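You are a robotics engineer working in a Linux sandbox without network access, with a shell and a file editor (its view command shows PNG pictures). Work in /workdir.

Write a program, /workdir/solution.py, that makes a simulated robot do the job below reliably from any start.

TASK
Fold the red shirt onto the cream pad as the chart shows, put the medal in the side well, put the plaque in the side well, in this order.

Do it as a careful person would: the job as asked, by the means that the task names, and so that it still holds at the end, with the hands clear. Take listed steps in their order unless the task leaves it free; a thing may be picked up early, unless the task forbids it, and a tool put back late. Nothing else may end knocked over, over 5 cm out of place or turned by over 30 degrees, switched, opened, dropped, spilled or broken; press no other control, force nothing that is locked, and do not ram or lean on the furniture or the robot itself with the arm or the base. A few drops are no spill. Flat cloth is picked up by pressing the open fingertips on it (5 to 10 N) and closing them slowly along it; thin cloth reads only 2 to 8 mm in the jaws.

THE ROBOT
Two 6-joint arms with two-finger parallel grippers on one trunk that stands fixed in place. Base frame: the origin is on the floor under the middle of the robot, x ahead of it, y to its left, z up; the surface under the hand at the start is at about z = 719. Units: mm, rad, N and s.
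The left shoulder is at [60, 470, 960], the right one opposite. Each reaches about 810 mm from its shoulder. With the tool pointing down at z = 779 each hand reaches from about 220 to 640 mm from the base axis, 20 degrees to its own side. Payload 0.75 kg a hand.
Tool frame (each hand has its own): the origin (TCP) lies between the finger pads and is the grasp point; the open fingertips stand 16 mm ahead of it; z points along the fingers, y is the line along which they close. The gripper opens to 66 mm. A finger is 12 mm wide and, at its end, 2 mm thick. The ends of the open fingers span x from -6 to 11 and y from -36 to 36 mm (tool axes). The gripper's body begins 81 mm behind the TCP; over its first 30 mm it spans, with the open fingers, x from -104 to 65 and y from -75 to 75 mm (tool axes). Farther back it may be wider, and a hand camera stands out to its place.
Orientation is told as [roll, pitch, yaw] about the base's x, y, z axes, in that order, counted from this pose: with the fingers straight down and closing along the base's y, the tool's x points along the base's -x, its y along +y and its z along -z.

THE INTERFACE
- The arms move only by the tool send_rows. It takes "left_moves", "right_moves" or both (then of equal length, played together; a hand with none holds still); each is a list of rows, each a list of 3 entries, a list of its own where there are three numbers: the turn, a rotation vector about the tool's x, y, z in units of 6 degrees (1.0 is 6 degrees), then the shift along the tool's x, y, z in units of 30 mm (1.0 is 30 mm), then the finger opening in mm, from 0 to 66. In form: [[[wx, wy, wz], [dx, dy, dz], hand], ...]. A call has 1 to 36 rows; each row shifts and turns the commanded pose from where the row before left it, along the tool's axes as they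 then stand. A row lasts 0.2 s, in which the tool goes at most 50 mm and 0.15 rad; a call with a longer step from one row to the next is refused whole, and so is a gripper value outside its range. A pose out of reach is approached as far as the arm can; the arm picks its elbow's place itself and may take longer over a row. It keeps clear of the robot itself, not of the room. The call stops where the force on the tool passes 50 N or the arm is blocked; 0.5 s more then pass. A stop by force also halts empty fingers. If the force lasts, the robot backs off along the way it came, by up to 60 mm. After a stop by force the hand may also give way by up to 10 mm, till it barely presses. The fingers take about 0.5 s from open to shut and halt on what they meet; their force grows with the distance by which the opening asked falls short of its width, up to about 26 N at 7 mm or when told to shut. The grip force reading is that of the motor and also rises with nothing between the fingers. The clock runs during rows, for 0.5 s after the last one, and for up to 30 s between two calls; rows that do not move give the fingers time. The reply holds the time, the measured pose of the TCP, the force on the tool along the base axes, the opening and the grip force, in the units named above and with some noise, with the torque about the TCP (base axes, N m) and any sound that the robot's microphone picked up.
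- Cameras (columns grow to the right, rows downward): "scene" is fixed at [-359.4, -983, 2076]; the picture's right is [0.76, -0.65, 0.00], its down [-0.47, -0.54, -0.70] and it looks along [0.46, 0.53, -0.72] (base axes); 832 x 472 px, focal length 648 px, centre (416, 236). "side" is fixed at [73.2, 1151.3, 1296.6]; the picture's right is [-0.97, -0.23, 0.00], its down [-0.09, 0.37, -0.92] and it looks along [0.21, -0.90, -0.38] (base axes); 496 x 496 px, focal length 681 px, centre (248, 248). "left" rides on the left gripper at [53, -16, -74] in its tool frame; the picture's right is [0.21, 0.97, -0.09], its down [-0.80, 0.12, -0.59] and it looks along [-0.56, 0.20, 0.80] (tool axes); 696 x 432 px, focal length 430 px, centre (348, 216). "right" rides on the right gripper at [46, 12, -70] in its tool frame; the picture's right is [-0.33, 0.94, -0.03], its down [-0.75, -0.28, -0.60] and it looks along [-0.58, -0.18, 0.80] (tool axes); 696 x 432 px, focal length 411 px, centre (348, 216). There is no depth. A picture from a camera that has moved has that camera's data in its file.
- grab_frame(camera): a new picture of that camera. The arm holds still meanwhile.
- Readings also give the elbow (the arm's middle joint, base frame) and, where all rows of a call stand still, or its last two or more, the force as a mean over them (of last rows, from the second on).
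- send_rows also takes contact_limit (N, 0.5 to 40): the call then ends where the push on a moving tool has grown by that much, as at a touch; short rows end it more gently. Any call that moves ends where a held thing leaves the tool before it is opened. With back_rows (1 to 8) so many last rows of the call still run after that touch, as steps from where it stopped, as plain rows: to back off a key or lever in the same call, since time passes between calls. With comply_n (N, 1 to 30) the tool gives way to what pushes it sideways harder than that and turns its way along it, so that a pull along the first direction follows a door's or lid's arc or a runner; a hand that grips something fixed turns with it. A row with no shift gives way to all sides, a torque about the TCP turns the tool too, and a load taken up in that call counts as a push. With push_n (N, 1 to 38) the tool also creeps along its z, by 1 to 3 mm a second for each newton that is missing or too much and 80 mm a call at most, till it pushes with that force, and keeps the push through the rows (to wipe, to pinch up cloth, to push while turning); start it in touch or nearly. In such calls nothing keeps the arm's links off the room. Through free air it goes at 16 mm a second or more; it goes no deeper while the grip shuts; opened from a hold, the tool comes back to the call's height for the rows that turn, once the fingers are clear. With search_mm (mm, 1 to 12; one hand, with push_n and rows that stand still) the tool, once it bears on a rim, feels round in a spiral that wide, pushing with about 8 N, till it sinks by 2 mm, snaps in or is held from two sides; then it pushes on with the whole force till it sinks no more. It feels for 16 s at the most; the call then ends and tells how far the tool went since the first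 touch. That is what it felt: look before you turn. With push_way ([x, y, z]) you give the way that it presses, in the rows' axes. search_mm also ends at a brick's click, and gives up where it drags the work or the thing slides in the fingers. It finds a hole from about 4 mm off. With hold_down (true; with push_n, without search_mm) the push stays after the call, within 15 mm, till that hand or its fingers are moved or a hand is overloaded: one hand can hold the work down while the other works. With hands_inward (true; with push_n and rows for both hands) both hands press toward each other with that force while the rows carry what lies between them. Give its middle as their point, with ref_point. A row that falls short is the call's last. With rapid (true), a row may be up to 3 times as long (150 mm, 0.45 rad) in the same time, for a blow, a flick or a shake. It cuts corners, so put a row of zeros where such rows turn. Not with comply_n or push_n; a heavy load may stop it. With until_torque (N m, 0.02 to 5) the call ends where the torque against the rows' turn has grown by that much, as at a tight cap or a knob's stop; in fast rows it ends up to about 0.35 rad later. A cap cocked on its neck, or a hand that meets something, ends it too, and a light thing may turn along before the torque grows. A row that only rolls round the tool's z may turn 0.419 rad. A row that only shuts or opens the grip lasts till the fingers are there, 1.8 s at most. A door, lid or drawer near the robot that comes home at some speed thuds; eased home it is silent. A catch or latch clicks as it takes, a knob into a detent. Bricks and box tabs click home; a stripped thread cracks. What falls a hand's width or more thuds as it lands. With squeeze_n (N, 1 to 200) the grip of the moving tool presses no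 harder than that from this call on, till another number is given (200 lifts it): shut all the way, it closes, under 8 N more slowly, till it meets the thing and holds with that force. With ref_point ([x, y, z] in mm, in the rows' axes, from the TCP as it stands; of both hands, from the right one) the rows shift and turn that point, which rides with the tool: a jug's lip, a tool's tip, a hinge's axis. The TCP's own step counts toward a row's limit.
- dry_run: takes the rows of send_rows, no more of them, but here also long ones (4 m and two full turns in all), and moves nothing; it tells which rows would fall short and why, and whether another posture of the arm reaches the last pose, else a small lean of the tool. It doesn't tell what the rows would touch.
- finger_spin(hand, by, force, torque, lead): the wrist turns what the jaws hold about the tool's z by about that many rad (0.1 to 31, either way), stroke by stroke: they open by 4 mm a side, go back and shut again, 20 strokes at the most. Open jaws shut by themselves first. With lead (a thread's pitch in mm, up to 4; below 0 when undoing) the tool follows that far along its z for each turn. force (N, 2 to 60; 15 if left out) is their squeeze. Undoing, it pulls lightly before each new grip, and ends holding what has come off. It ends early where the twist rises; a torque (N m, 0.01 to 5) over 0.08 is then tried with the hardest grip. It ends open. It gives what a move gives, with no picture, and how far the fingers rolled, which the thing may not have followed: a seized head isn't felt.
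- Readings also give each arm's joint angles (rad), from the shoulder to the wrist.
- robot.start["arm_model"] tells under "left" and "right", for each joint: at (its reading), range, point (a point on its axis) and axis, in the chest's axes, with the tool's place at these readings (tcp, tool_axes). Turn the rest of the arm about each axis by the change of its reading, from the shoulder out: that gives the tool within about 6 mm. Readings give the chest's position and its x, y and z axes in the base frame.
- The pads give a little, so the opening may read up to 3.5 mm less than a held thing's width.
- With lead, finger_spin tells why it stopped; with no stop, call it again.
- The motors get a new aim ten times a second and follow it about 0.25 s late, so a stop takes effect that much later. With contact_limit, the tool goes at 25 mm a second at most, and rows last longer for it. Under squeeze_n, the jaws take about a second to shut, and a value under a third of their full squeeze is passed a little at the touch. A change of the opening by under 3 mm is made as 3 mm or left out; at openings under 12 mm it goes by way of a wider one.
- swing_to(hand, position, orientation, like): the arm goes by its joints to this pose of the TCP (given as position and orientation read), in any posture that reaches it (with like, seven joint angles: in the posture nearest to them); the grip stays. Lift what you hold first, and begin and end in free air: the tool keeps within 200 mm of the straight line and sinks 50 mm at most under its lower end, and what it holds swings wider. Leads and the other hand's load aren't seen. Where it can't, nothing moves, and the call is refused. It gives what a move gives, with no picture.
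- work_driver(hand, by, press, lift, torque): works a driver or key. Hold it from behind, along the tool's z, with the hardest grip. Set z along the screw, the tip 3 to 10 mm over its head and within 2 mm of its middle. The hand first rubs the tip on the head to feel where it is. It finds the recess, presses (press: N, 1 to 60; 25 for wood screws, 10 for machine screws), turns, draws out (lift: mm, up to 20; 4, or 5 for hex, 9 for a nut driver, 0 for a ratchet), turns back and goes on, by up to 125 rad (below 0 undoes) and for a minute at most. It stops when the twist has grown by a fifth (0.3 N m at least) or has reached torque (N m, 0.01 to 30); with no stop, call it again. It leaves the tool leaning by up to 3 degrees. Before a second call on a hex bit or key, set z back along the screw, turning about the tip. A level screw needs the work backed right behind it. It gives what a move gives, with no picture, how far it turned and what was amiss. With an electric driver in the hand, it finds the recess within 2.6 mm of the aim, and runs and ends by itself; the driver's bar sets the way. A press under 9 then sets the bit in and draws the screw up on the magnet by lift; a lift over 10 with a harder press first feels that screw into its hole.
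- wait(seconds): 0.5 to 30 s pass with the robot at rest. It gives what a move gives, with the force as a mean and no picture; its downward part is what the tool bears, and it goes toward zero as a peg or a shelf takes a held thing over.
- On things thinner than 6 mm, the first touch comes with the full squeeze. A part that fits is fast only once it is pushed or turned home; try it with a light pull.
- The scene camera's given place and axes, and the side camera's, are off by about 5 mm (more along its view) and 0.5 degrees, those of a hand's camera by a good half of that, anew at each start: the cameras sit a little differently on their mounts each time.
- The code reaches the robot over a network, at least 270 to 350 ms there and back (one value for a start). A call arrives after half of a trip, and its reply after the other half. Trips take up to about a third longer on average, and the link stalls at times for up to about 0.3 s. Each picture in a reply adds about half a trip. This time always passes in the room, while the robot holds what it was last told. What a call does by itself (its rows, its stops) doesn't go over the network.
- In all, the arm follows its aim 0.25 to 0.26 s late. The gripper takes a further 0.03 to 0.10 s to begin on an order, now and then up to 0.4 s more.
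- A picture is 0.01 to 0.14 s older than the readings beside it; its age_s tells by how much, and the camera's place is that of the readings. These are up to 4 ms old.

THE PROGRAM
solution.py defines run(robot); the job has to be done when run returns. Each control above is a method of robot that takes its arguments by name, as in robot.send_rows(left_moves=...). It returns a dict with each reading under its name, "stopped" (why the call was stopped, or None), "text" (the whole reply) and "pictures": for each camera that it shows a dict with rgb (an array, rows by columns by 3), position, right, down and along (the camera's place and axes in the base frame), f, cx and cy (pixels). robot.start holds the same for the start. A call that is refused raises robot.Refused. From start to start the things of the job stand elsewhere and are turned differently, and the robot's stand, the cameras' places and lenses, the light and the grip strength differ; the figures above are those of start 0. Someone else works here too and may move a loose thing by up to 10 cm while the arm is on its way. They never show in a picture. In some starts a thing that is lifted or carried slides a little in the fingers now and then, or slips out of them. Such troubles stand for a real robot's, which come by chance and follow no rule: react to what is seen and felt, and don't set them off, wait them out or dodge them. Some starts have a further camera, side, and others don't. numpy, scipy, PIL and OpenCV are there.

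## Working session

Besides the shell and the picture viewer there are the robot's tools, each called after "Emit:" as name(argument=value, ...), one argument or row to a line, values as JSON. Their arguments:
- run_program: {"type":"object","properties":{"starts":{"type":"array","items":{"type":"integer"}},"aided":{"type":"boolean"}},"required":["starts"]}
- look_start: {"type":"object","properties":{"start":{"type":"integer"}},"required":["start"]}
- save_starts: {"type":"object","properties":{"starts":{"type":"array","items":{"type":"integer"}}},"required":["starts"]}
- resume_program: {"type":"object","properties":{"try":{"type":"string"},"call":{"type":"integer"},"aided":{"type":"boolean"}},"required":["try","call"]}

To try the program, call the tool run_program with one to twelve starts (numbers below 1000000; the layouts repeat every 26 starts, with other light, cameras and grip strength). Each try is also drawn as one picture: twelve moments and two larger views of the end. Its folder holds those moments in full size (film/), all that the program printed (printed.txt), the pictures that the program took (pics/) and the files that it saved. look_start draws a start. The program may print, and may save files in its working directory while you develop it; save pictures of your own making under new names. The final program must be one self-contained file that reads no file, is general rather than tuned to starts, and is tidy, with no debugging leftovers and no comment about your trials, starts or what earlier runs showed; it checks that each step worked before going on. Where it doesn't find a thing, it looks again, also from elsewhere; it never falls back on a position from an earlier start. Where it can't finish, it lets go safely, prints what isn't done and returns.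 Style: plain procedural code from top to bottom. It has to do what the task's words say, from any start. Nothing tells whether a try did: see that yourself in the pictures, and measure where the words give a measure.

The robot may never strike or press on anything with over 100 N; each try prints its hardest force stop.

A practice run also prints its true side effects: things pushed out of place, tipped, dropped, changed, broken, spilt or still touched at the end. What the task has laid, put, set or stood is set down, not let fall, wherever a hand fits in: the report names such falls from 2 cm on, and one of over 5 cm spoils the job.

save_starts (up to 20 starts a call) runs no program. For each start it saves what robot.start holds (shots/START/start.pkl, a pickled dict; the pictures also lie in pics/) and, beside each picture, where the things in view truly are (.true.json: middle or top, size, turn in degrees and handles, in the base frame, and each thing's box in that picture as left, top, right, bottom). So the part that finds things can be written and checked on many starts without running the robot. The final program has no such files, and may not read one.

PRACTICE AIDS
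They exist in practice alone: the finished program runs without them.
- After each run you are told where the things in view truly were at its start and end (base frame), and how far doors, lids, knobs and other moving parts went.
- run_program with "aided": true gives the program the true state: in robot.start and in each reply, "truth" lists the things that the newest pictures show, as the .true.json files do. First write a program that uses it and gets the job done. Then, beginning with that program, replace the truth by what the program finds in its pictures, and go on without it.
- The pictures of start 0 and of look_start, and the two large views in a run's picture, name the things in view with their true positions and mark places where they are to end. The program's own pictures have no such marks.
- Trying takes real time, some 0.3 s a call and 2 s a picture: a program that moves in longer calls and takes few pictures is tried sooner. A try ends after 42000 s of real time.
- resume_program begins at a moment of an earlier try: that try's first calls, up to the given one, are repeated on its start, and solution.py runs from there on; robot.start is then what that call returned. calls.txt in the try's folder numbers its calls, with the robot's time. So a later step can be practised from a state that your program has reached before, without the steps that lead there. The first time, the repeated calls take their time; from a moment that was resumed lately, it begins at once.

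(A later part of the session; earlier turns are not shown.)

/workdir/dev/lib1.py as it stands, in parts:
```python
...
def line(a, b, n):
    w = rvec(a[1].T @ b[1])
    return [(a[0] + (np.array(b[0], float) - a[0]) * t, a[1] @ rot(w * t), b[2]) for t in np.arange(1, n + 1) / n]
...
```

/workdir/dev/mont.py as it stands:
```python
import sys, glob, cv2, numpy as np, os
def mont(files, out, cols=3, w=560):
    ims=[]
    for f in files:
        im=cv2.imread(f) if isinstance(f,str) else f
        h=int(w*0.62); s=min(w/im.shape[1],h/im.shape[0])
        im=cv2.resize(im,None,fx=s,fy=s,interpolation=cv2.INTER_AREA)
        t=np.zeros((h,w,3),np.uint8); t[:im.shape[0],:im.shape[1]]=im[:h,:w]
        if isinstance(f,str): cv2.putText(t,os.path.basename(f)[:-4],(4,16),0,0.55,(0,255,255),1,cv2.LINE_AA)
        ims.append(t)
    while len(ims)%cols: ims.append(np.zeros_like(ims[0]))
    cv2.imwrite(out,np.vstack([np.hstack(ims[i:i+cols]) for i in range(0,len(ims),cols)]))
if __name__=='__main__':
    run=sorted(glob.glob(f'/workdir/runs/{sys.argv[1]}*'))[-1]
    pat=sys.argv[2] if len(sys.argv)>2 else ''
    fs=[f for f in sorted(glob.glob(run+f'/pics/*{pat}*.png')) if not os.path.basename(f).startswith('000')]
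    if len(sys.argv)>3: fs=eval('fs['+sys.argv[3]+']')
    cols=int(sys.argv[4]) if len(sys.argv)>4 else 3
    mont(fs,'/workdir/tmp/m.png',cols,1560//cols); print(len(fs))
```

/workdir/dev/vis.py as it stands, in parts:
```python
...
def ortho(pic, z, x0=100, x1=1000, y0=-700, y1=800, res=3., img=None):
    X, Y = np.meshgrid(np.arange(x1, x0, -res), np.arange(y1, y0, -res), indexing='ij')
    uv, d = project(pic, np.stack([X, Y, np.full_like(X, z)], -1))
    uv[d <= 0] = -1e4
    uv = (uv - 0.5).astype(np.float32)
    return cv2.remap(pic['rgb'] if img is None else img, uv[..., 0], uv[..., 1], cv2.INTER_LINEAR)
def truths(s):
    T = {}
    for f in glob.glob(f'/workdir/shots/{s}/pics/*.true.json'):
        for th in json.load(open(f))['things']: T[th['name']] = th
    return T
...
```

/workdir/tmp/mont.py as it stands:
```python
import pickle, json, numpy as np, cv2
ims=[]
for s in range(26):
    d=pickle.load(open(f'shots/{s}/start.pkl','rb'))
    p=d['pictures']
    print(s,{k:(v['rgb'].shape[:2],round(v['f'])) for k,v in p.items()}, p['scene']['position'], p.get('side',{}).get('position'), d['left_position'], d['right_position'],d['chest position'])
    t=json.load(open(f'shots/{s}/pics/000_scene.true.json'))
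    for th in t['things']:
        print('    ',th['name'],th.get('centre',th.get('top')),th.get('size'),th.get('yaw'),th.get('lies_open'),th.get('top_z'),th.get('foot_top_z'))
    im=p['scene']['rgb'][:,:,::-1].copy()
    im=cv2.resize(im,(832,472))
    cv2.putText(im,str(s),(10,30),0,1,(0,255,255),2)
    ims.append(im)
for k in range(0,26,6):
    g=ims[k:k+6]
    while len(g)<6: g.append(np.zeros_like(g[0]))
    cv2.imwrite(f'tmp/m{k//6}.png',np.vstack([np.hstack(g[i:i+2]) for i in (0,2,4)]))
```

View /workdir/tmp/m.png

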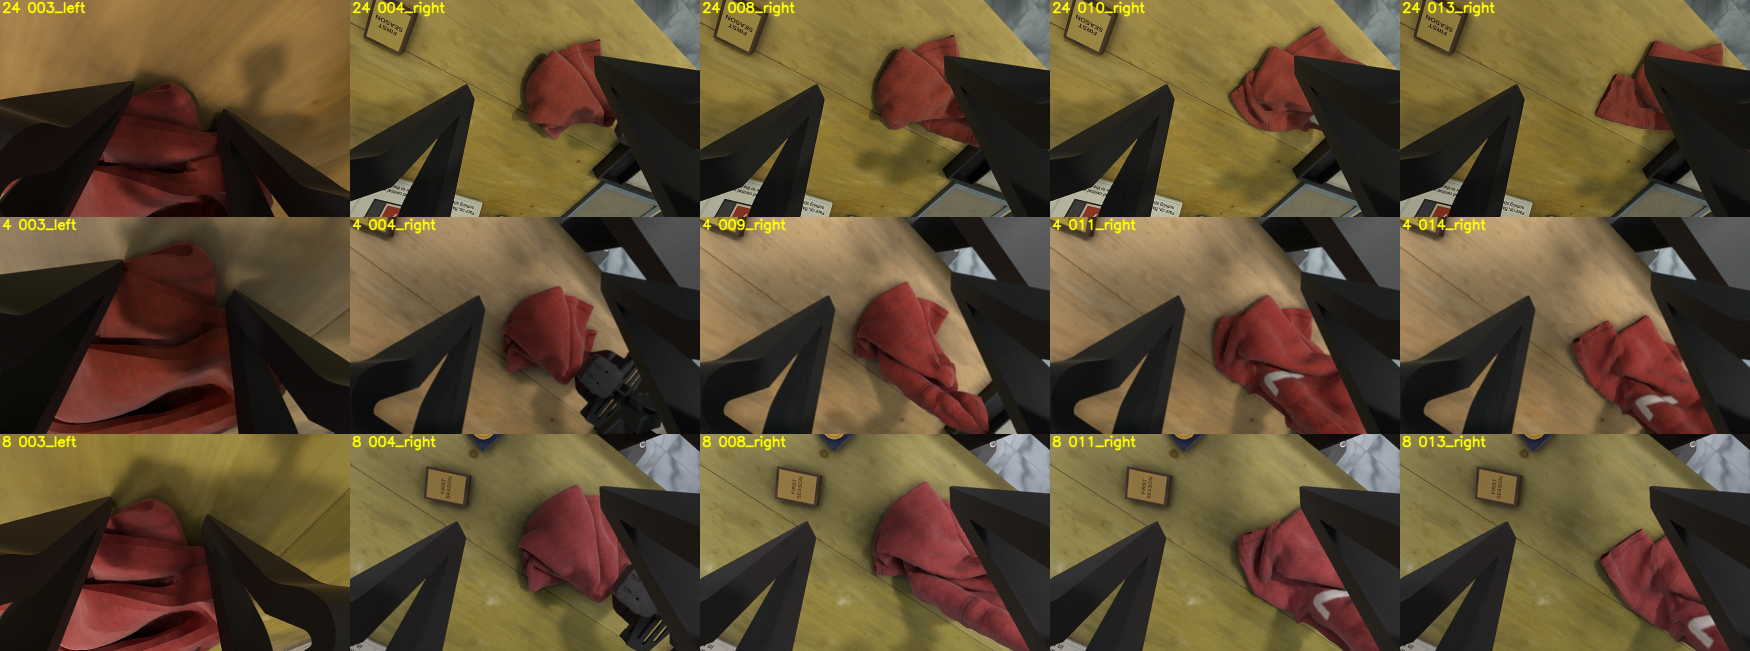

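```bash
cd /workdir && ls && cat dev/lib1.py && cat dev/e5.py
```

```text
dev
pics
runs
shots
solution.py
start0
tmp
import pickle, time
import numpy as np, cv2
from scipy.spatial.transform import Rotation
np.set_printoptions(precision=1, suppress=True, linewidth=200)
HANDS = ('left', 'right')
SIDE = {'left': -1.0, 'right': 1.0}
DOWN = np.diag([-1.0, 1.0, -1.0])
UP = np.array([0.0, 0.0, 1.0])
TIP = np.array([2.5, 0.0, 16.0])
FRICTION = np.radians([0.21, 0.72, 0.5, 0.15, 0.12, 0.4])
SAG = np.radians([0, 0.15, 0.125, 0.65, 0.6, 0])
S = {}
ARM = {}
LOG = []
OUT = open('out.txt', 'w')
def say(*a): print(*a, file=OUT, flush=True)
def rot(v): return Rotation.from_rotvec(v).as_matrix()
def rvec(R): return Rotation.from_matrix(R).as_rotvec()
def unit(v): return np.asarray(v, float) / max(np.linalg.norm(v), 1e-9)
def shoulder(h): return np.array([60.0, -470.0 * SIDE[h], 960.0])
def fk(h, q):
    R = rot([0, 0, q[0]]); o = shoulder(h)
    axes = [UP, R[:, 1], R[:, 1]]
    elbow = o + R @ rot([0, q[1], 0]) @ [60, 0, 300]
    R = R @ rot([0, q[1] + q[2], 0]); wrist = elbow + 300 * R[:, 2]
    axes.append(R[:, 2]); R = R @ rot([0, 0, q[3]])
    axes.append(R[:, 1]); R = R @ rot([0, q[4], 0]) @ rot([0, 0, q[5]])
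    axes.append(R[:, 2])
    return wrist + 200 * R[:, 2], R, np.array(axes), np.array([o, o, elbow, wrist, wrist, wrist])
def ik(h, p, R):
    w = p - 200 * R[:, 2] - shoulder(h)
    a = np.arctan2(w[1], w[0]); r = np.hypot(w[0], w[1]); d = np.linalg.norm(w)
    up = np.arctan2(r, w[2]) - np.arccos(min((3600 + d * d) / (611.88 * d), 1))
    fore = np.arctan2(r - 305.94 * np.sin(up), w[2] - 305.94 * np.cos(up))
    M = (rot([0, 0, a]) @ rot([0, fore, 0])).T @ R
    k = 1.0 if M[0, 2] >= 0 else -1.0
    q = np.array([a, up - 0.1974, fore - up + 0.1974, np.arctan2(k * M[1, 2], k * M[0, 2]), k * np.arccos(np.clip(M[2, 2], -1, 1)), np.arctan2(k * M[2, 1], -k * M[2, 0])])
    return q, min(1.2217 - q[1], (603 - d) / 150, 3.1 - q[2], 2.199 - q[4], q[4] + 1.8, 1.3 - abs(q[3]), 3.05 - abs(q[5]))
def sag(h, q):
    p, R, axes, at = fk(h, q)
    links = [((at[1] + at[2]) / 2, 0.8), ((at[2] + at[3]) / 2, 0.75), (at[3] + 80 * R[:, 2], 1.0)]
    return SAG * [sum(m * np.cross(c - at[k], -9.81e-3 * UP) @ axes[k] for c, m in links[int(np.clip(k - 1, 0, 2)):]) for k in range(6)]
def reading(h, r=None):
    r = r or S['last']
    return np.array(r[h + '_position'], float), Rotation.from_euler('xyz', r[h + '_orientation']).as_matrix() @ DOWN
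def tip(h):
    p, R = reading(h); return p + R @ TIP
def init(robot):
    S.update(robot=robot, last=robot.start, t0=time.time())
    for h in HANDS:
        p, R = reading(h)
        w = robot.start[h + '_gripper_width']
        q = ik(h, p, R)[0]
        ARM[h] = dict(cmd=fk(h, q - sag(h, q))[:2], aim=(p + R @ TIP, R), play=np.zeros(6), grip=0.0 if w < 20 else min(w, 66.), lost=False)
def note(r, tag=''):
    if 'left_position' in r: S['last'] = r
    LOG.append((tag, dict(r), {h: dict(ARM[h]) for h in HANDS}))
    return r
def dump(): pickle.dump(LOG, open('log.pkl', 'wb'))
def extra(r):
    return {k: v for k, v in r.items() if k not in ('truth', 'text', 'pictures', 't', 'stopped') and not k.startswith(('left_', 'right_', 'chest')) and 'allow' not in k}
def show(hs, tag=''):
    r = S['last']
    for h in ([hs] if isinstance(hs, str) else hs):
        p, R = reading(h); a = ARM[h]['aim']
        say(tag, '#%d' % len(LOG), 't', r['t'], 'real %d' % (time.time() - S['t0']), h[0], tip(h), 'err', tip(h) - a[0], np.degrees(rvec(R @ a[1].T)), 'F', r[h + '_force'], 'w', r[h + '_gripper_width'], r[h + '_grip_force'], str(extra(r) or '')[:150])
def rows_for(h, path):
    arm = ARM[h]; rows = []
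    before = ik(h, arm['aim'][0] - arm['aim'][1] @ TIP, arm['aim'][1])[0]
    for p, R, grip in path:
        q, margin = ik(h, p - R @ TIP, R)
        if margin < 0: say('UNREACHABLE', h, p, margin)
        arm['play'] = np.clip(arm['play'] + (q - before) / 0.004, -1, 1); before = q
        cp, cR = fk(h, q - sag(h, q) + FRICTION * arm['play'])[:2]
        p0, R0 = arm['cmd']
        rows.append([(rvec(R0.T @ cR) / np.radians(6)).tolist(), (R0.T @ (cp - p0) / 30).tolist(), float(grip)])
        arm.update(cmd=(cp, cR), aim=(p, R), grip=grip)
    return rows
def follow(paths, **kw):
    rows = {h: rows_for(h, path) for h, path in paths.items()}
    n = len(next(iter(rows.values())))
    if any(np.linalg.norm(r[1]) * 30 > 49.5 or np.linalg.norm(r[0]) * 6 > 8.5 for v in rows.values() for r in v): kw['rapid'] = True
    for i in range(0, n, 36):
        r = note(S['robot'].send_rows(**{h + '_moves': v[i:i + 36] for h, v in rows.items()}, **kw), 'move')
        if r['stopped']: break
    for h in paths:
        arm = ARM[h]
        if r['stopped'] or 'push_n' in kw:
            if r['stopped']:
                d = tip(h) - arm['aim'][0]; d[:2] *= 'contact_limit' not in kw
                arm.update(cmd=(arm['cmd'][0] + d, arm['cmd'][1]), aim=(arm['aim'][0] + d, arm['aim'][1]))
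            arm['lost'] = True
    return r
def trim(h):
    arm = ARM[h]; arm['cmd'] = (arm['cmd'][0] + tip(h) - arm['aim'][0], arm['cmd'][1])
def line(a, b, n):
    w = rvec(a[1].T @ b[1])
    return [(a[0] + (np.array(b[0], float) - a[0]) * t, a[1] @ rot(w * t), b[2]) for t in np.arange(1, n + 1) / n]
def move(*stations, step=35., **kw):
    at = {h: ARM[h]['aim'] for h in stations[0]}; paths = {h: [] for h in at}
    for goals in stations:
        n = int(np.ceil(max(max(np.linalg.norm(g[0] - at[h][0]) / step, np.linalg.norm(rvec(at[h][1].T @ g[1])) / max(0.12, step / 290), 1e-3) for h, g in goals.items())))
        for h, g in goals.items():
            paths[h] += line(at[h], g, n); at[h] = paths[h][-1]
    return follow(paths, **kw)
def still(hs, grips, **kw):
    return follow({h: [(*ARM[h]['aim'], g) for g in grips] for h in ([hs] if isinstance(hs, str) else hs)}, **kw)
def grab(*cs):
    for c in cs: r = note(S['robot'].grab_frame(camera=c), 'grab')
    return r
def ori(yaw=0., tilt=0., toward=0.):
    return rot(np.array([np.sin(toward), -np.cos(toward), 0]) * tilt) @ rot([0, 0, yaw]) @ DOWN
def bearing(h, p): d = np.array(p)[:2] - shoulder(h)[:2]; return np.arctan2(d[1], d[0])
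def truth(r, name):
    for t in r.get('truth', []):
        if t['name'] == name: return t
def shirt(tag=''):
    t = truth(LOG[-1][1], 'red shirt')
    if t: say(tag, 'shirt', np.array(t['own_corners'] + [t['neck']]).astype(int).tolist(), 'open', t['lies_open'], 'top', t['top_z'])
    return t

def lean(h, p, yaw, least=0., need=0.06):
    b = bearing(h, p)
    for t in np.arange(least, 1.9, 0.03):
        R = ori(yaw, t, b)
        if ik(h, np.array(p, float) - R @ TIP, R)[1] > need: return R
    say('NO LEAN', h, p); return ori(yaw, 0.8, b)
def at(h, p, yaw, g, least=0.): return (np.array(p, float), lean(h, p, yaw, least), g)
def mount(h):
    if h + 'cam' not in S:
        pic = S['robot'].start['pictures'].get(h) if len(LOG) == 0 else None
        pic = pic or grab(h)['pictures'][h]
        p, R = reading(h)
        S[h + 'cam'] = R.T @ (np.array(pic['position']) - p), R.T @ np.array([pic['right'], pic['down'], pic['along']]).T
    return S[h + 'cam']
def pinch(hs, opening, n=6, f=7, seq=None):
    still(hs, [opening] * n + (seq or [opening / 2, 0]), push_n=f)
    for h in hs:
        d = np.array([0, 0, tip(h)[2] - 3 - ARM[h]['aim'][0][2]]); a = ARM[h]
        a.update(cmd=(a['cmd'][0] + d, a['cmd'][1]), aim=(a['aim'][0] + d, a['aim'][1]))
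    show(hs, 'pinch')
PARK = {'left': (np.array([270, 620, 1080.]), ori(0.6), 66), 'right': (np.array([270, -560, 1150.]), ori(-0.4), 66)}
def view(h, target, height=420., yaw=None):
    """pose that puts the target between the fingers in the picture, as straight down as the arm allows"""
    cp, cR = mount(h); ray = unit(cR @ [0, -0.12, 1]); target = np.array(target, float); b = bearing(h, target)
    for t in np.arange(0, 1, 0.04):
        d = ori(0, t, b)[:, 2]; R = ori(b if yaw is None else yaw); v = R @ ray
        R = rot(unit(np.cross(v, d)) * np.arccos(v @ d)) @ R
        p = target - d * height - R @ cp
        if ik(h, p, R)[1] > 0.08: return p + R @ TIP, R, 66
def rel(h, d, g=None):
    return (ARM[h]['aim'][0] + d, ARM[h]['aim'][1], ARM[h]['grip'] if g is None else g)
def run(robot):
    init(robot); mount('left'); mount('right')
    z=truth(robot.start,'medal')['foot_top_z'][0]
    sh=truth(robot.start,'red shirt'); c=np.array(sh['centre']); c[2]=z
    d=np.array(sh['own_corners'][3])-c; psi=np.arctan2(d[1],d[0])-np.pi/2; H=rot([0,0,psi])
    p=c+H@[-6,114,0]; yaw=psi-np.pi/2
    move({'left':at('left',p+100*UP,yaw,50,.2),'right':view('right',c+H@[0,-90,0],380)},step=45)
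    move({'left':at('left',p+6*UP,yaw,50,.2)}); show('left'); grab('left','right')
    pinch(['left'],50,n=3,seq=[0])
    for dy,dz in((150,170),(220,260),(260,290)):
        move({'left':at('left',c+H@[0,dy,dz],yaw,0,.2)}); shirt(); grab('right')
    dump()
```

```bash
cd /workdir && cat dev/vis.py dev/m.py && ls runs runs/011_start8 runs/011_start8/pics && cat runs/011_start8/out.txt && cat runs/011_start8/calls.txt
```

```text
import numpy as np, cv2, pickle, json, glob
def project(pic, P):
    d = np.asarray(P, float) - pic['position']
    z = d @ np.array(pic['along'])
    return np.stack([pic['cx'] + pic['f'] * (d @ np.array(pic['right'])) / z, pic['cy'] + pic['f'] * (d @ np.array(pic['down'])) / z], -1), z
def ortho(pic, z, x0=100, x1=1000, y0=-700, y1=800, res=3., img=None):
    X, Y = np.meshgrid(np.arange(x1, x0, -res), np.arange(y1, y0, -res), indexing='ij')
    uv, d = project(pic, np.stack([X, Y, np.full_like(X, z)], -1))
    uv[d <= 0] = -1e4
    uv = (uv - 0.5).astype(np.float32)
    return cv2.remap(pic['rgb'] if img is None else img, uv[..., 0], uv[..., 1], cv2.INTER_LINEAR)
def truths(s):
    T = {}
    for f in glob.glob(f'/workdir/shots/{s}/pics/*.true.json'):
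        for th in json.load(open(f))['things']: T[th['name']] = th
    return T
def loadpic(f):
    d = json.load(open(f[:-4] + '.json'))
    d = {k: np.array(v) if isinstance(v, list) else v for k, v in d.items()}
    d['rgb'] = cv2.imread(f)[:, :, ::-1].copy()
    return d
import sys, glob, os, cv2
sys.path.insert(0,'/workdir/dev')
from mont import mont
ims=[]
for run in sorted(glob.glob(f'/workdir/runs/{sys.argv[1]}*')):
    fs=[f for f in sorted(glob.glob(run+'/'+sys.argv[2]+'.png')) if not os.path.basename(f).startswith('000')]
    for f in eval('fs['+sys.argv[3]+']'):
        im=cv2.imread(f); cv2.putText(im,run.split('start')[-1]+' '+os.path.basename(f)[:-4],(4,24),0,0.9,(0,255,255),2,cv2.LINE_AA); ims.append(im)
cols=int(sys.argv[4]); mont(ims,'/workdir/tmp/m.png',cols,(int(sys.argv[5]) if len(sys.argv)>5 else 1500)//cols); print(len(ims))
runs:
003_start8
004_start8
005_start8
006_start14
006_start24
006_start3
006_start8
007_start8
008_start13
008_start14
008_start20
008_start24
008_start4
008_start8
009_start8
010_start8
011_start24
011_start4
011_start8

runs/011_start8:
calls.txt
film
film.png
log.pkl
out.txt
pics
printed.txt
solution.py

runs/011_start8/pics:
000_left.json
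000_left.png
000_right.json
000_right.png
000_scene.json
000_scene.png
000_side.json
000_side.png
003_left.json
003_left.png
004_right.json
004_right.png
008_right.json
008_right.png
011_right.json
011_right.png
013_right.json
013_right.png
 #2 t 4.6 real 3 l [392.4  94.7 729.6] err [-1.6  0.6 -1.4] [ 0.3  0.3 -0.4] F [-0.3, -0.7, 0.4] w 50.0 0.1 
pinch #5 t 7.8 real 17 l [388.8 100.4 726.6] err [-5.1  6.3  3. ] [1.  1.3 0. ] F [1.4, -1.9, -1.2] w 3.1 29.3 
 shirt [[341, -16, 726], [405, -14, 726], [408, -90, 726], [399, 133, 909], [436, 19, 726]] open 0.24 top 923.0
 shirt [[341, 31, 726], [409, 47, 726], [425, -76, 733], [401, 203, 998], [471, 147, 769]] open 0.29 top 1013.0
 shirt [[356, 121, 726], [422, 109, 726], [446, -33, 739], [400, 242, 1030], [470, 197, 798]] open 0.29 top 1044.0
1 3.1 s send_rows
2 4.6 s send_rows
3 5.0 s grab_frame
4 5.5 s grab_frame
5 7.8 s send_rows
6 9.8 s send_rows
7 10.2 s grab_frame
8 12.0 s send_rows
9 12.4 s grab_frame
10 13.8 s send_rows
11 14.2 s grab_frame
```

```bash
cd /workdir && python3 dev/m.py 011 'pics/*right' ':' 4 1600
```

```text
12
```

View /workdir/tmp/m.png

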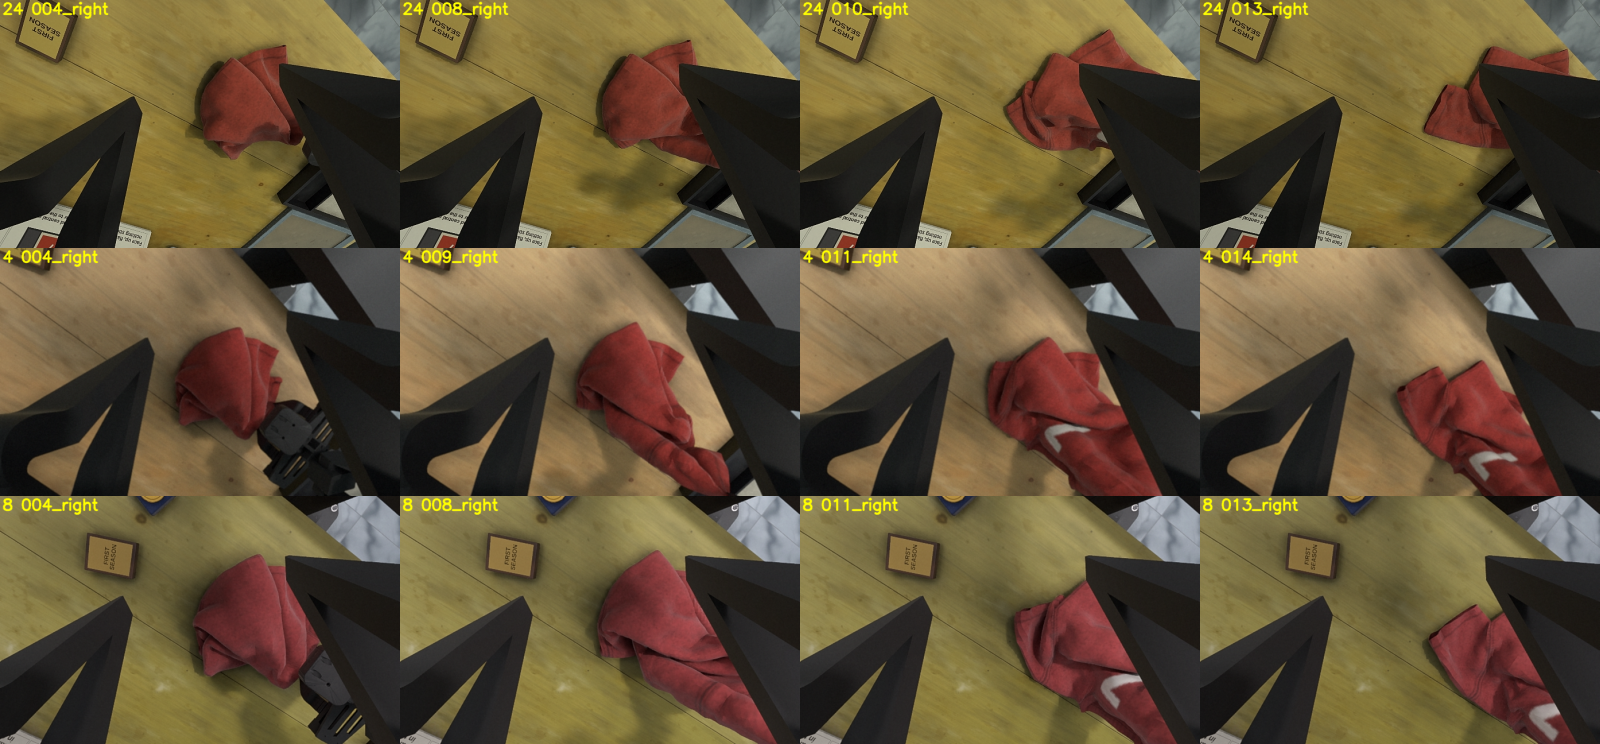

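View /workdir/start0/pics/000_scene.png

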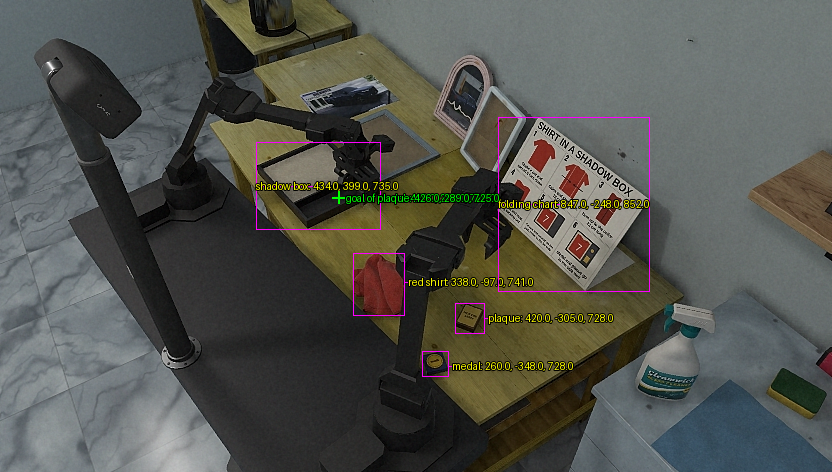

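View /workdir/runs/011_start8/film.png

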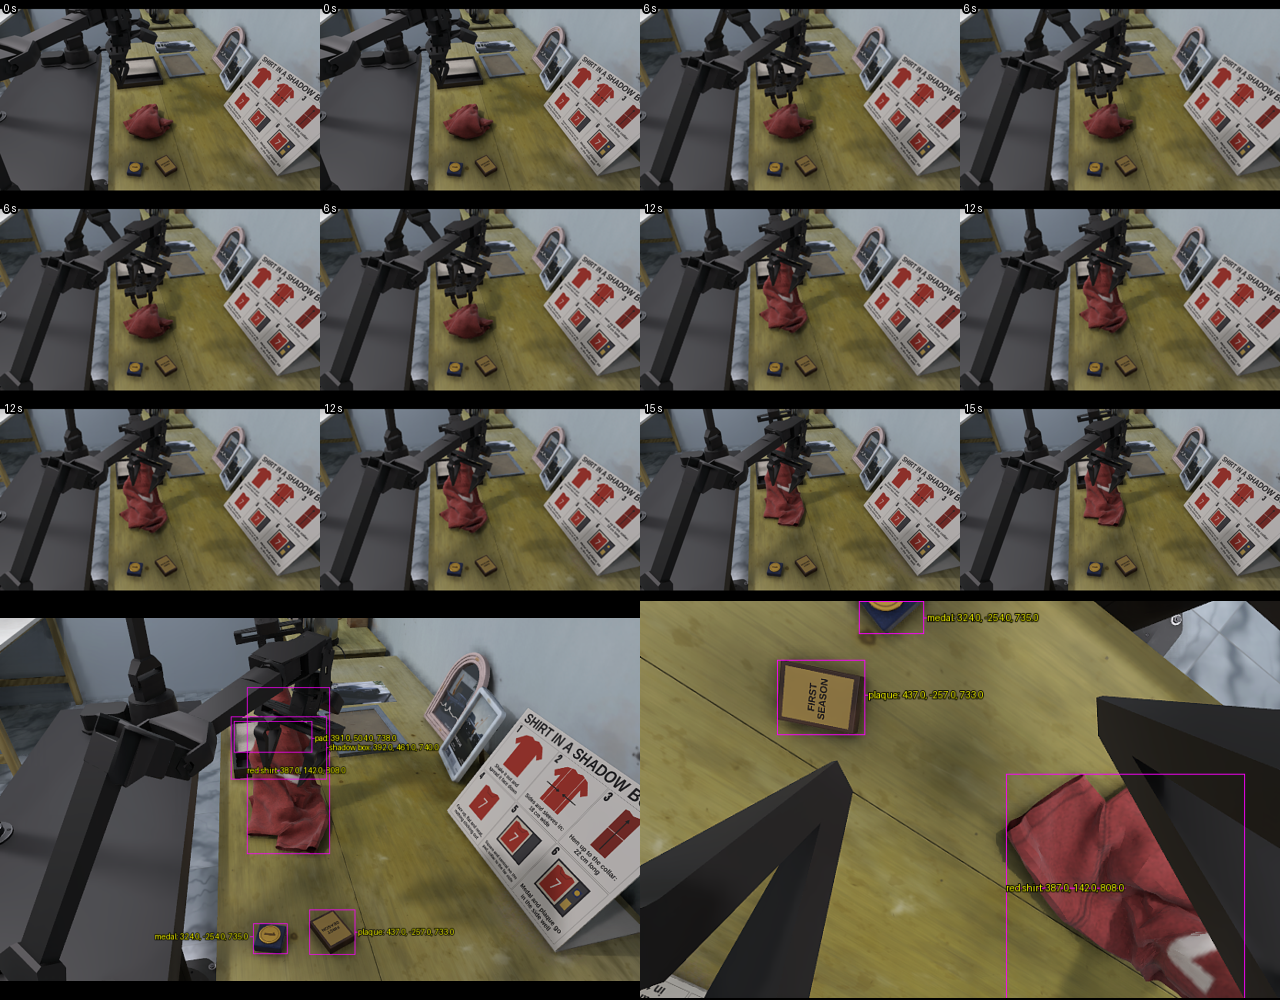

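Emit:
save_starts(
  starts=[34,60,86,112,138],
)

```text
shots/34: start.pkl, pics/000_scene.true.json, pics/000_right.true.json, pics/000_left.true.json, pics/000_side.true.json
shots/60: start.pkl, pics/000_scene.true.json, pics/000_right.true.json, pics/000_left.true.json, pics/000_side.true.json
shots/86: start.pkl, pics/000_scene.true.json, pics/000_right.true.json, pics/000_left.true.json, pics/000_side.true.json
shots/112: start.pkl, pics/000_scene.true.json, pics/000_right.true.json, pics/000_left.true.json, pics/000_side.true.json
shots/138: start.pkl, pics/000_scene.true.json, pics/000_right.true.json, pics/000_left.true.json, pics/000_side.true.json
```

```bash
cd /workdir && python3 -c "
import pickle,json
import sys; sys.path.insert(0,'dev')
from vis import *
s=pickle.load(open('shots/8/start.pkl','rb'))
print([ (j['range']) for j in s['arm_model']['left']['joints']] if 'joints' in s['arm_model']['left'] else s['arm_model']['left'])
"; cat dev/mont.py; ls dev
```

```text
{'at': [0.88942, 0.21607, 0.0, 1.44112, 0.00157, 1.50866, 0.88645], 'range': [[-3.05433, 3.05433], [-1.81514, 1.22173], [0.0, 0.0], [0.03491, 3.10669], [-3.05433, 3.05433], [-1.8326, 2.19911], [-3.05433, 3.05433]], 'point': [[60.0, 470.0, -48.0], [60.0, 470.0, 0.0], [60.0, 470.0, 0.0], [137.1, 374.9, 280.3], [262.6, 220.1, 263.0], [325.4, 142.7, 254.4], [323.7, 144.6, 149.7]], 'axis': [[0.0, 0.0, -1.0], [0.7767, 0.6299, 0.0], [0.0, 0.0, 0.0], [0.7767, 0.6299, 0.0], [-0.6275, 0.7738, 0.0862], [0.7766, 0.63, -0.0016], [0.0165, -0.0177, 0.9997]], 'slides': [False, False, False, False, False, False, False], 'tcp': [322.2, 146.3, 54.7], 'tool_axes': [[-0.9999, 0.0019, 0.0157], [0.0022, 0.9998, 0.0177], [-0.0157, 0.0177, -0.9997]]}
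import sys, glob, cv2, numpy as np, os
def mont(files, out, cols=3, w=560):
    ims=[]
    for f in files:
        im=cv2.imread(f) if isinstance(f,str) else f
        h=int(w*0.62); s=min(w/im.shape[1],h/im.shape[0])
        im=cv2.resize(im,None,fx=s,fy=s,interpolation=cv2.INTER_AREA)
        t=np.zeros((h,w,3),np.uint8); t[:im.shape[0],:im.shape[1]]=im[:h,:w]
        if isinstance(f,str): cv2.putText(t,os.path.basename(f)[:-4],(4,16),0,0.55,(0,255,255),1,cv2.LINE_AA)
        ims.append(t)
    while len(ims)%cols: ims.append(np.zeros_like(ims[0]))
    cv2.imwrite(out,np.vstack([np.hstack(ims[i:i+cols]) for i in range(0,len(ims),cols)]))
if __name__=='__main__':
    run=sorted(glob.glob(f'/workdir/runs/{sys.argv[1]}*'))[-1]
    pat=sys.argv[2] if len(sys.argv)>2 else ''
    fs=[f for f in sorted(glob.glob(run+f'/pics/*{pat}*.png')) if not os.path.basename(f).startswith('000')]
    if len(sys.argv)>3: fs=eval('fs['+sys.argv[3]+']')
    cols=int(sys.argv[4]) if len(sys.argv)>4 else 3
    mont(fs,'/workdir/tmp/m.png',cols,1560//cols); print(len(fs))
ba.py
ba2.py
ba3.py
ba4.py
e1.py
e2.py
e3.py
e4.py
e5.py
e6.py
lib0.py
lib1.py
m.py
mont.py
vis.py
```

```bash
cd /workdir && python3 -c "
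import pickle,json
import sys; sys.path.insert(0,'dev')
from vis import *
for n in (8,34,60,86,112,138):
    s=pickle.load(open(f'shots/{n}/start.pkl','rb')); T=truths(n)
    print(n, s['pictures']['left']['f'], s['left_position'], {k:(v.get('centre') or v.get('top'), v.get('yaw')) for k,v in T.items() if k in ('red shirt','medal','plaque','shadow box','folding chart')}, T['red shirt']['own_corners'])
ims=[]
for n in range(26):
    s=pickle.load(open(f'shots/{n}/start.pkl','rb')); T=truths(n)
    z=T['plaque']['foot_top_z'][0] if 'plaque' in T else T['medal']['foot_top_z'][0]
    im=ortho(s['pictures']['scene'],z,100,1000,-700,800,5.)[:,:,::-1].copy()
    for x in range(200,1000,200): cv2.line(im,(0,(1000-x)//5),(300,(1000-x)//5),(255,255,0),1)
    cv2.line(im,(160,0),(160,180),(255,255,0),1)
    cv2.putText(im,str(n),(4,18),0,0.6,(0,255,255),2); ims.append(im)
while len(ims)%6: ims.append(0*im)
cv2.imwrite('tmp/m.png',np.vstack([np.hstack(ims[i:i+6]) for i in range(0,len(ims),6)]))
"
```

```text
8 376.5 [322.2, 146.4, 1014.8] {'red shirt': ([399.0, -20.0, 746.0], None), 'medal': ([324.0, -254.0, 735.0], -107.0), 'plaque': ([437.0, -257.0, 733.0], -157.0), 'shadow box': ([392.0, 461.0, 740.0], -89.0)} [[344.0, -24.0, 727.0], [405.0, -16.0, 726.0], [408.0, -90.0, 726.0], [400.0, 103.0, 726.0]]
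34 411.3 [337.0, 106.9, 997.5] {'red shirt': ([399.0, -20.0, 746.0], None), 'medal': ([324.0, -254.0, 735.0], -107.0), 'plaque': ([437.0, -257.0, 733.0], -157.0), 'shadow box': ([392.0, 461.0, 740.0], -89.0)} [[344.0, -24.0, 727.0], [405.0, -16.0, 726.0], [408.0, -90.0, 726.0], [400.0, 103.0, 726.0]]
60 435.7 [328.2, 132.8, 1041.5] {'red shirt': ([399.0, -20.0, 746.0], None), 'medal': ([324.0, -254.0, 735.0], -107.0), 'plaque': ([437.0, -257.0, 733.0], -157.0)} [[344.0, -24.0, 727.0], [405.0, -16.0, 726.0], [408.0, -90.0, 726.0], [400.0, 103.0, 726.0]]
86 379.7 [263.8, 120.8, 1072.0] {'red shirt': ([399.0, -20.0, 746.0], None), 'medal': ([324.0, -254.0, 735.0], -107.0), 'plaque': ([437.0, -257.0, 733.0], -157.0)} [[344.0, -24.0, 727.0], [405.0, -16.0, 726.0], [408.0, -90.0, 726.0], [400.0, 103.0, 726.0]]
112 428.9 [329.5, 129.3, 1050.3] {'red shirt': ([399.0, -20.0, 746.0], None), 'medal': ([324.0, -254.0, 735.0], -107.0), 'plaque': ([437.0, -257.0, 733.0], -157.0)} [[344.0, -24.0, 727.0], [405.0, -16.0, 726.0], [408.0, -90.0, 726.0], [400.0, 103.0, 726.0]]
138 387.5 [330.1, 127.3, 1008.8] {'red shirt': ([399.0, -20.0, 746.0], None), 'medal': ([324.0, -254.0, 735.0], -107.0), 'plaque': ([437.0, -257.0, 733.0], -157.0), 'shadow box': ([392.0, 461.0, 740.0], -89.0)} [[344.0, -24.0, 727.0], [405.0, -16.0, 726.0], [408.0, -90.0, 726.0], [400.0, 103.0, 726.0]]
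```

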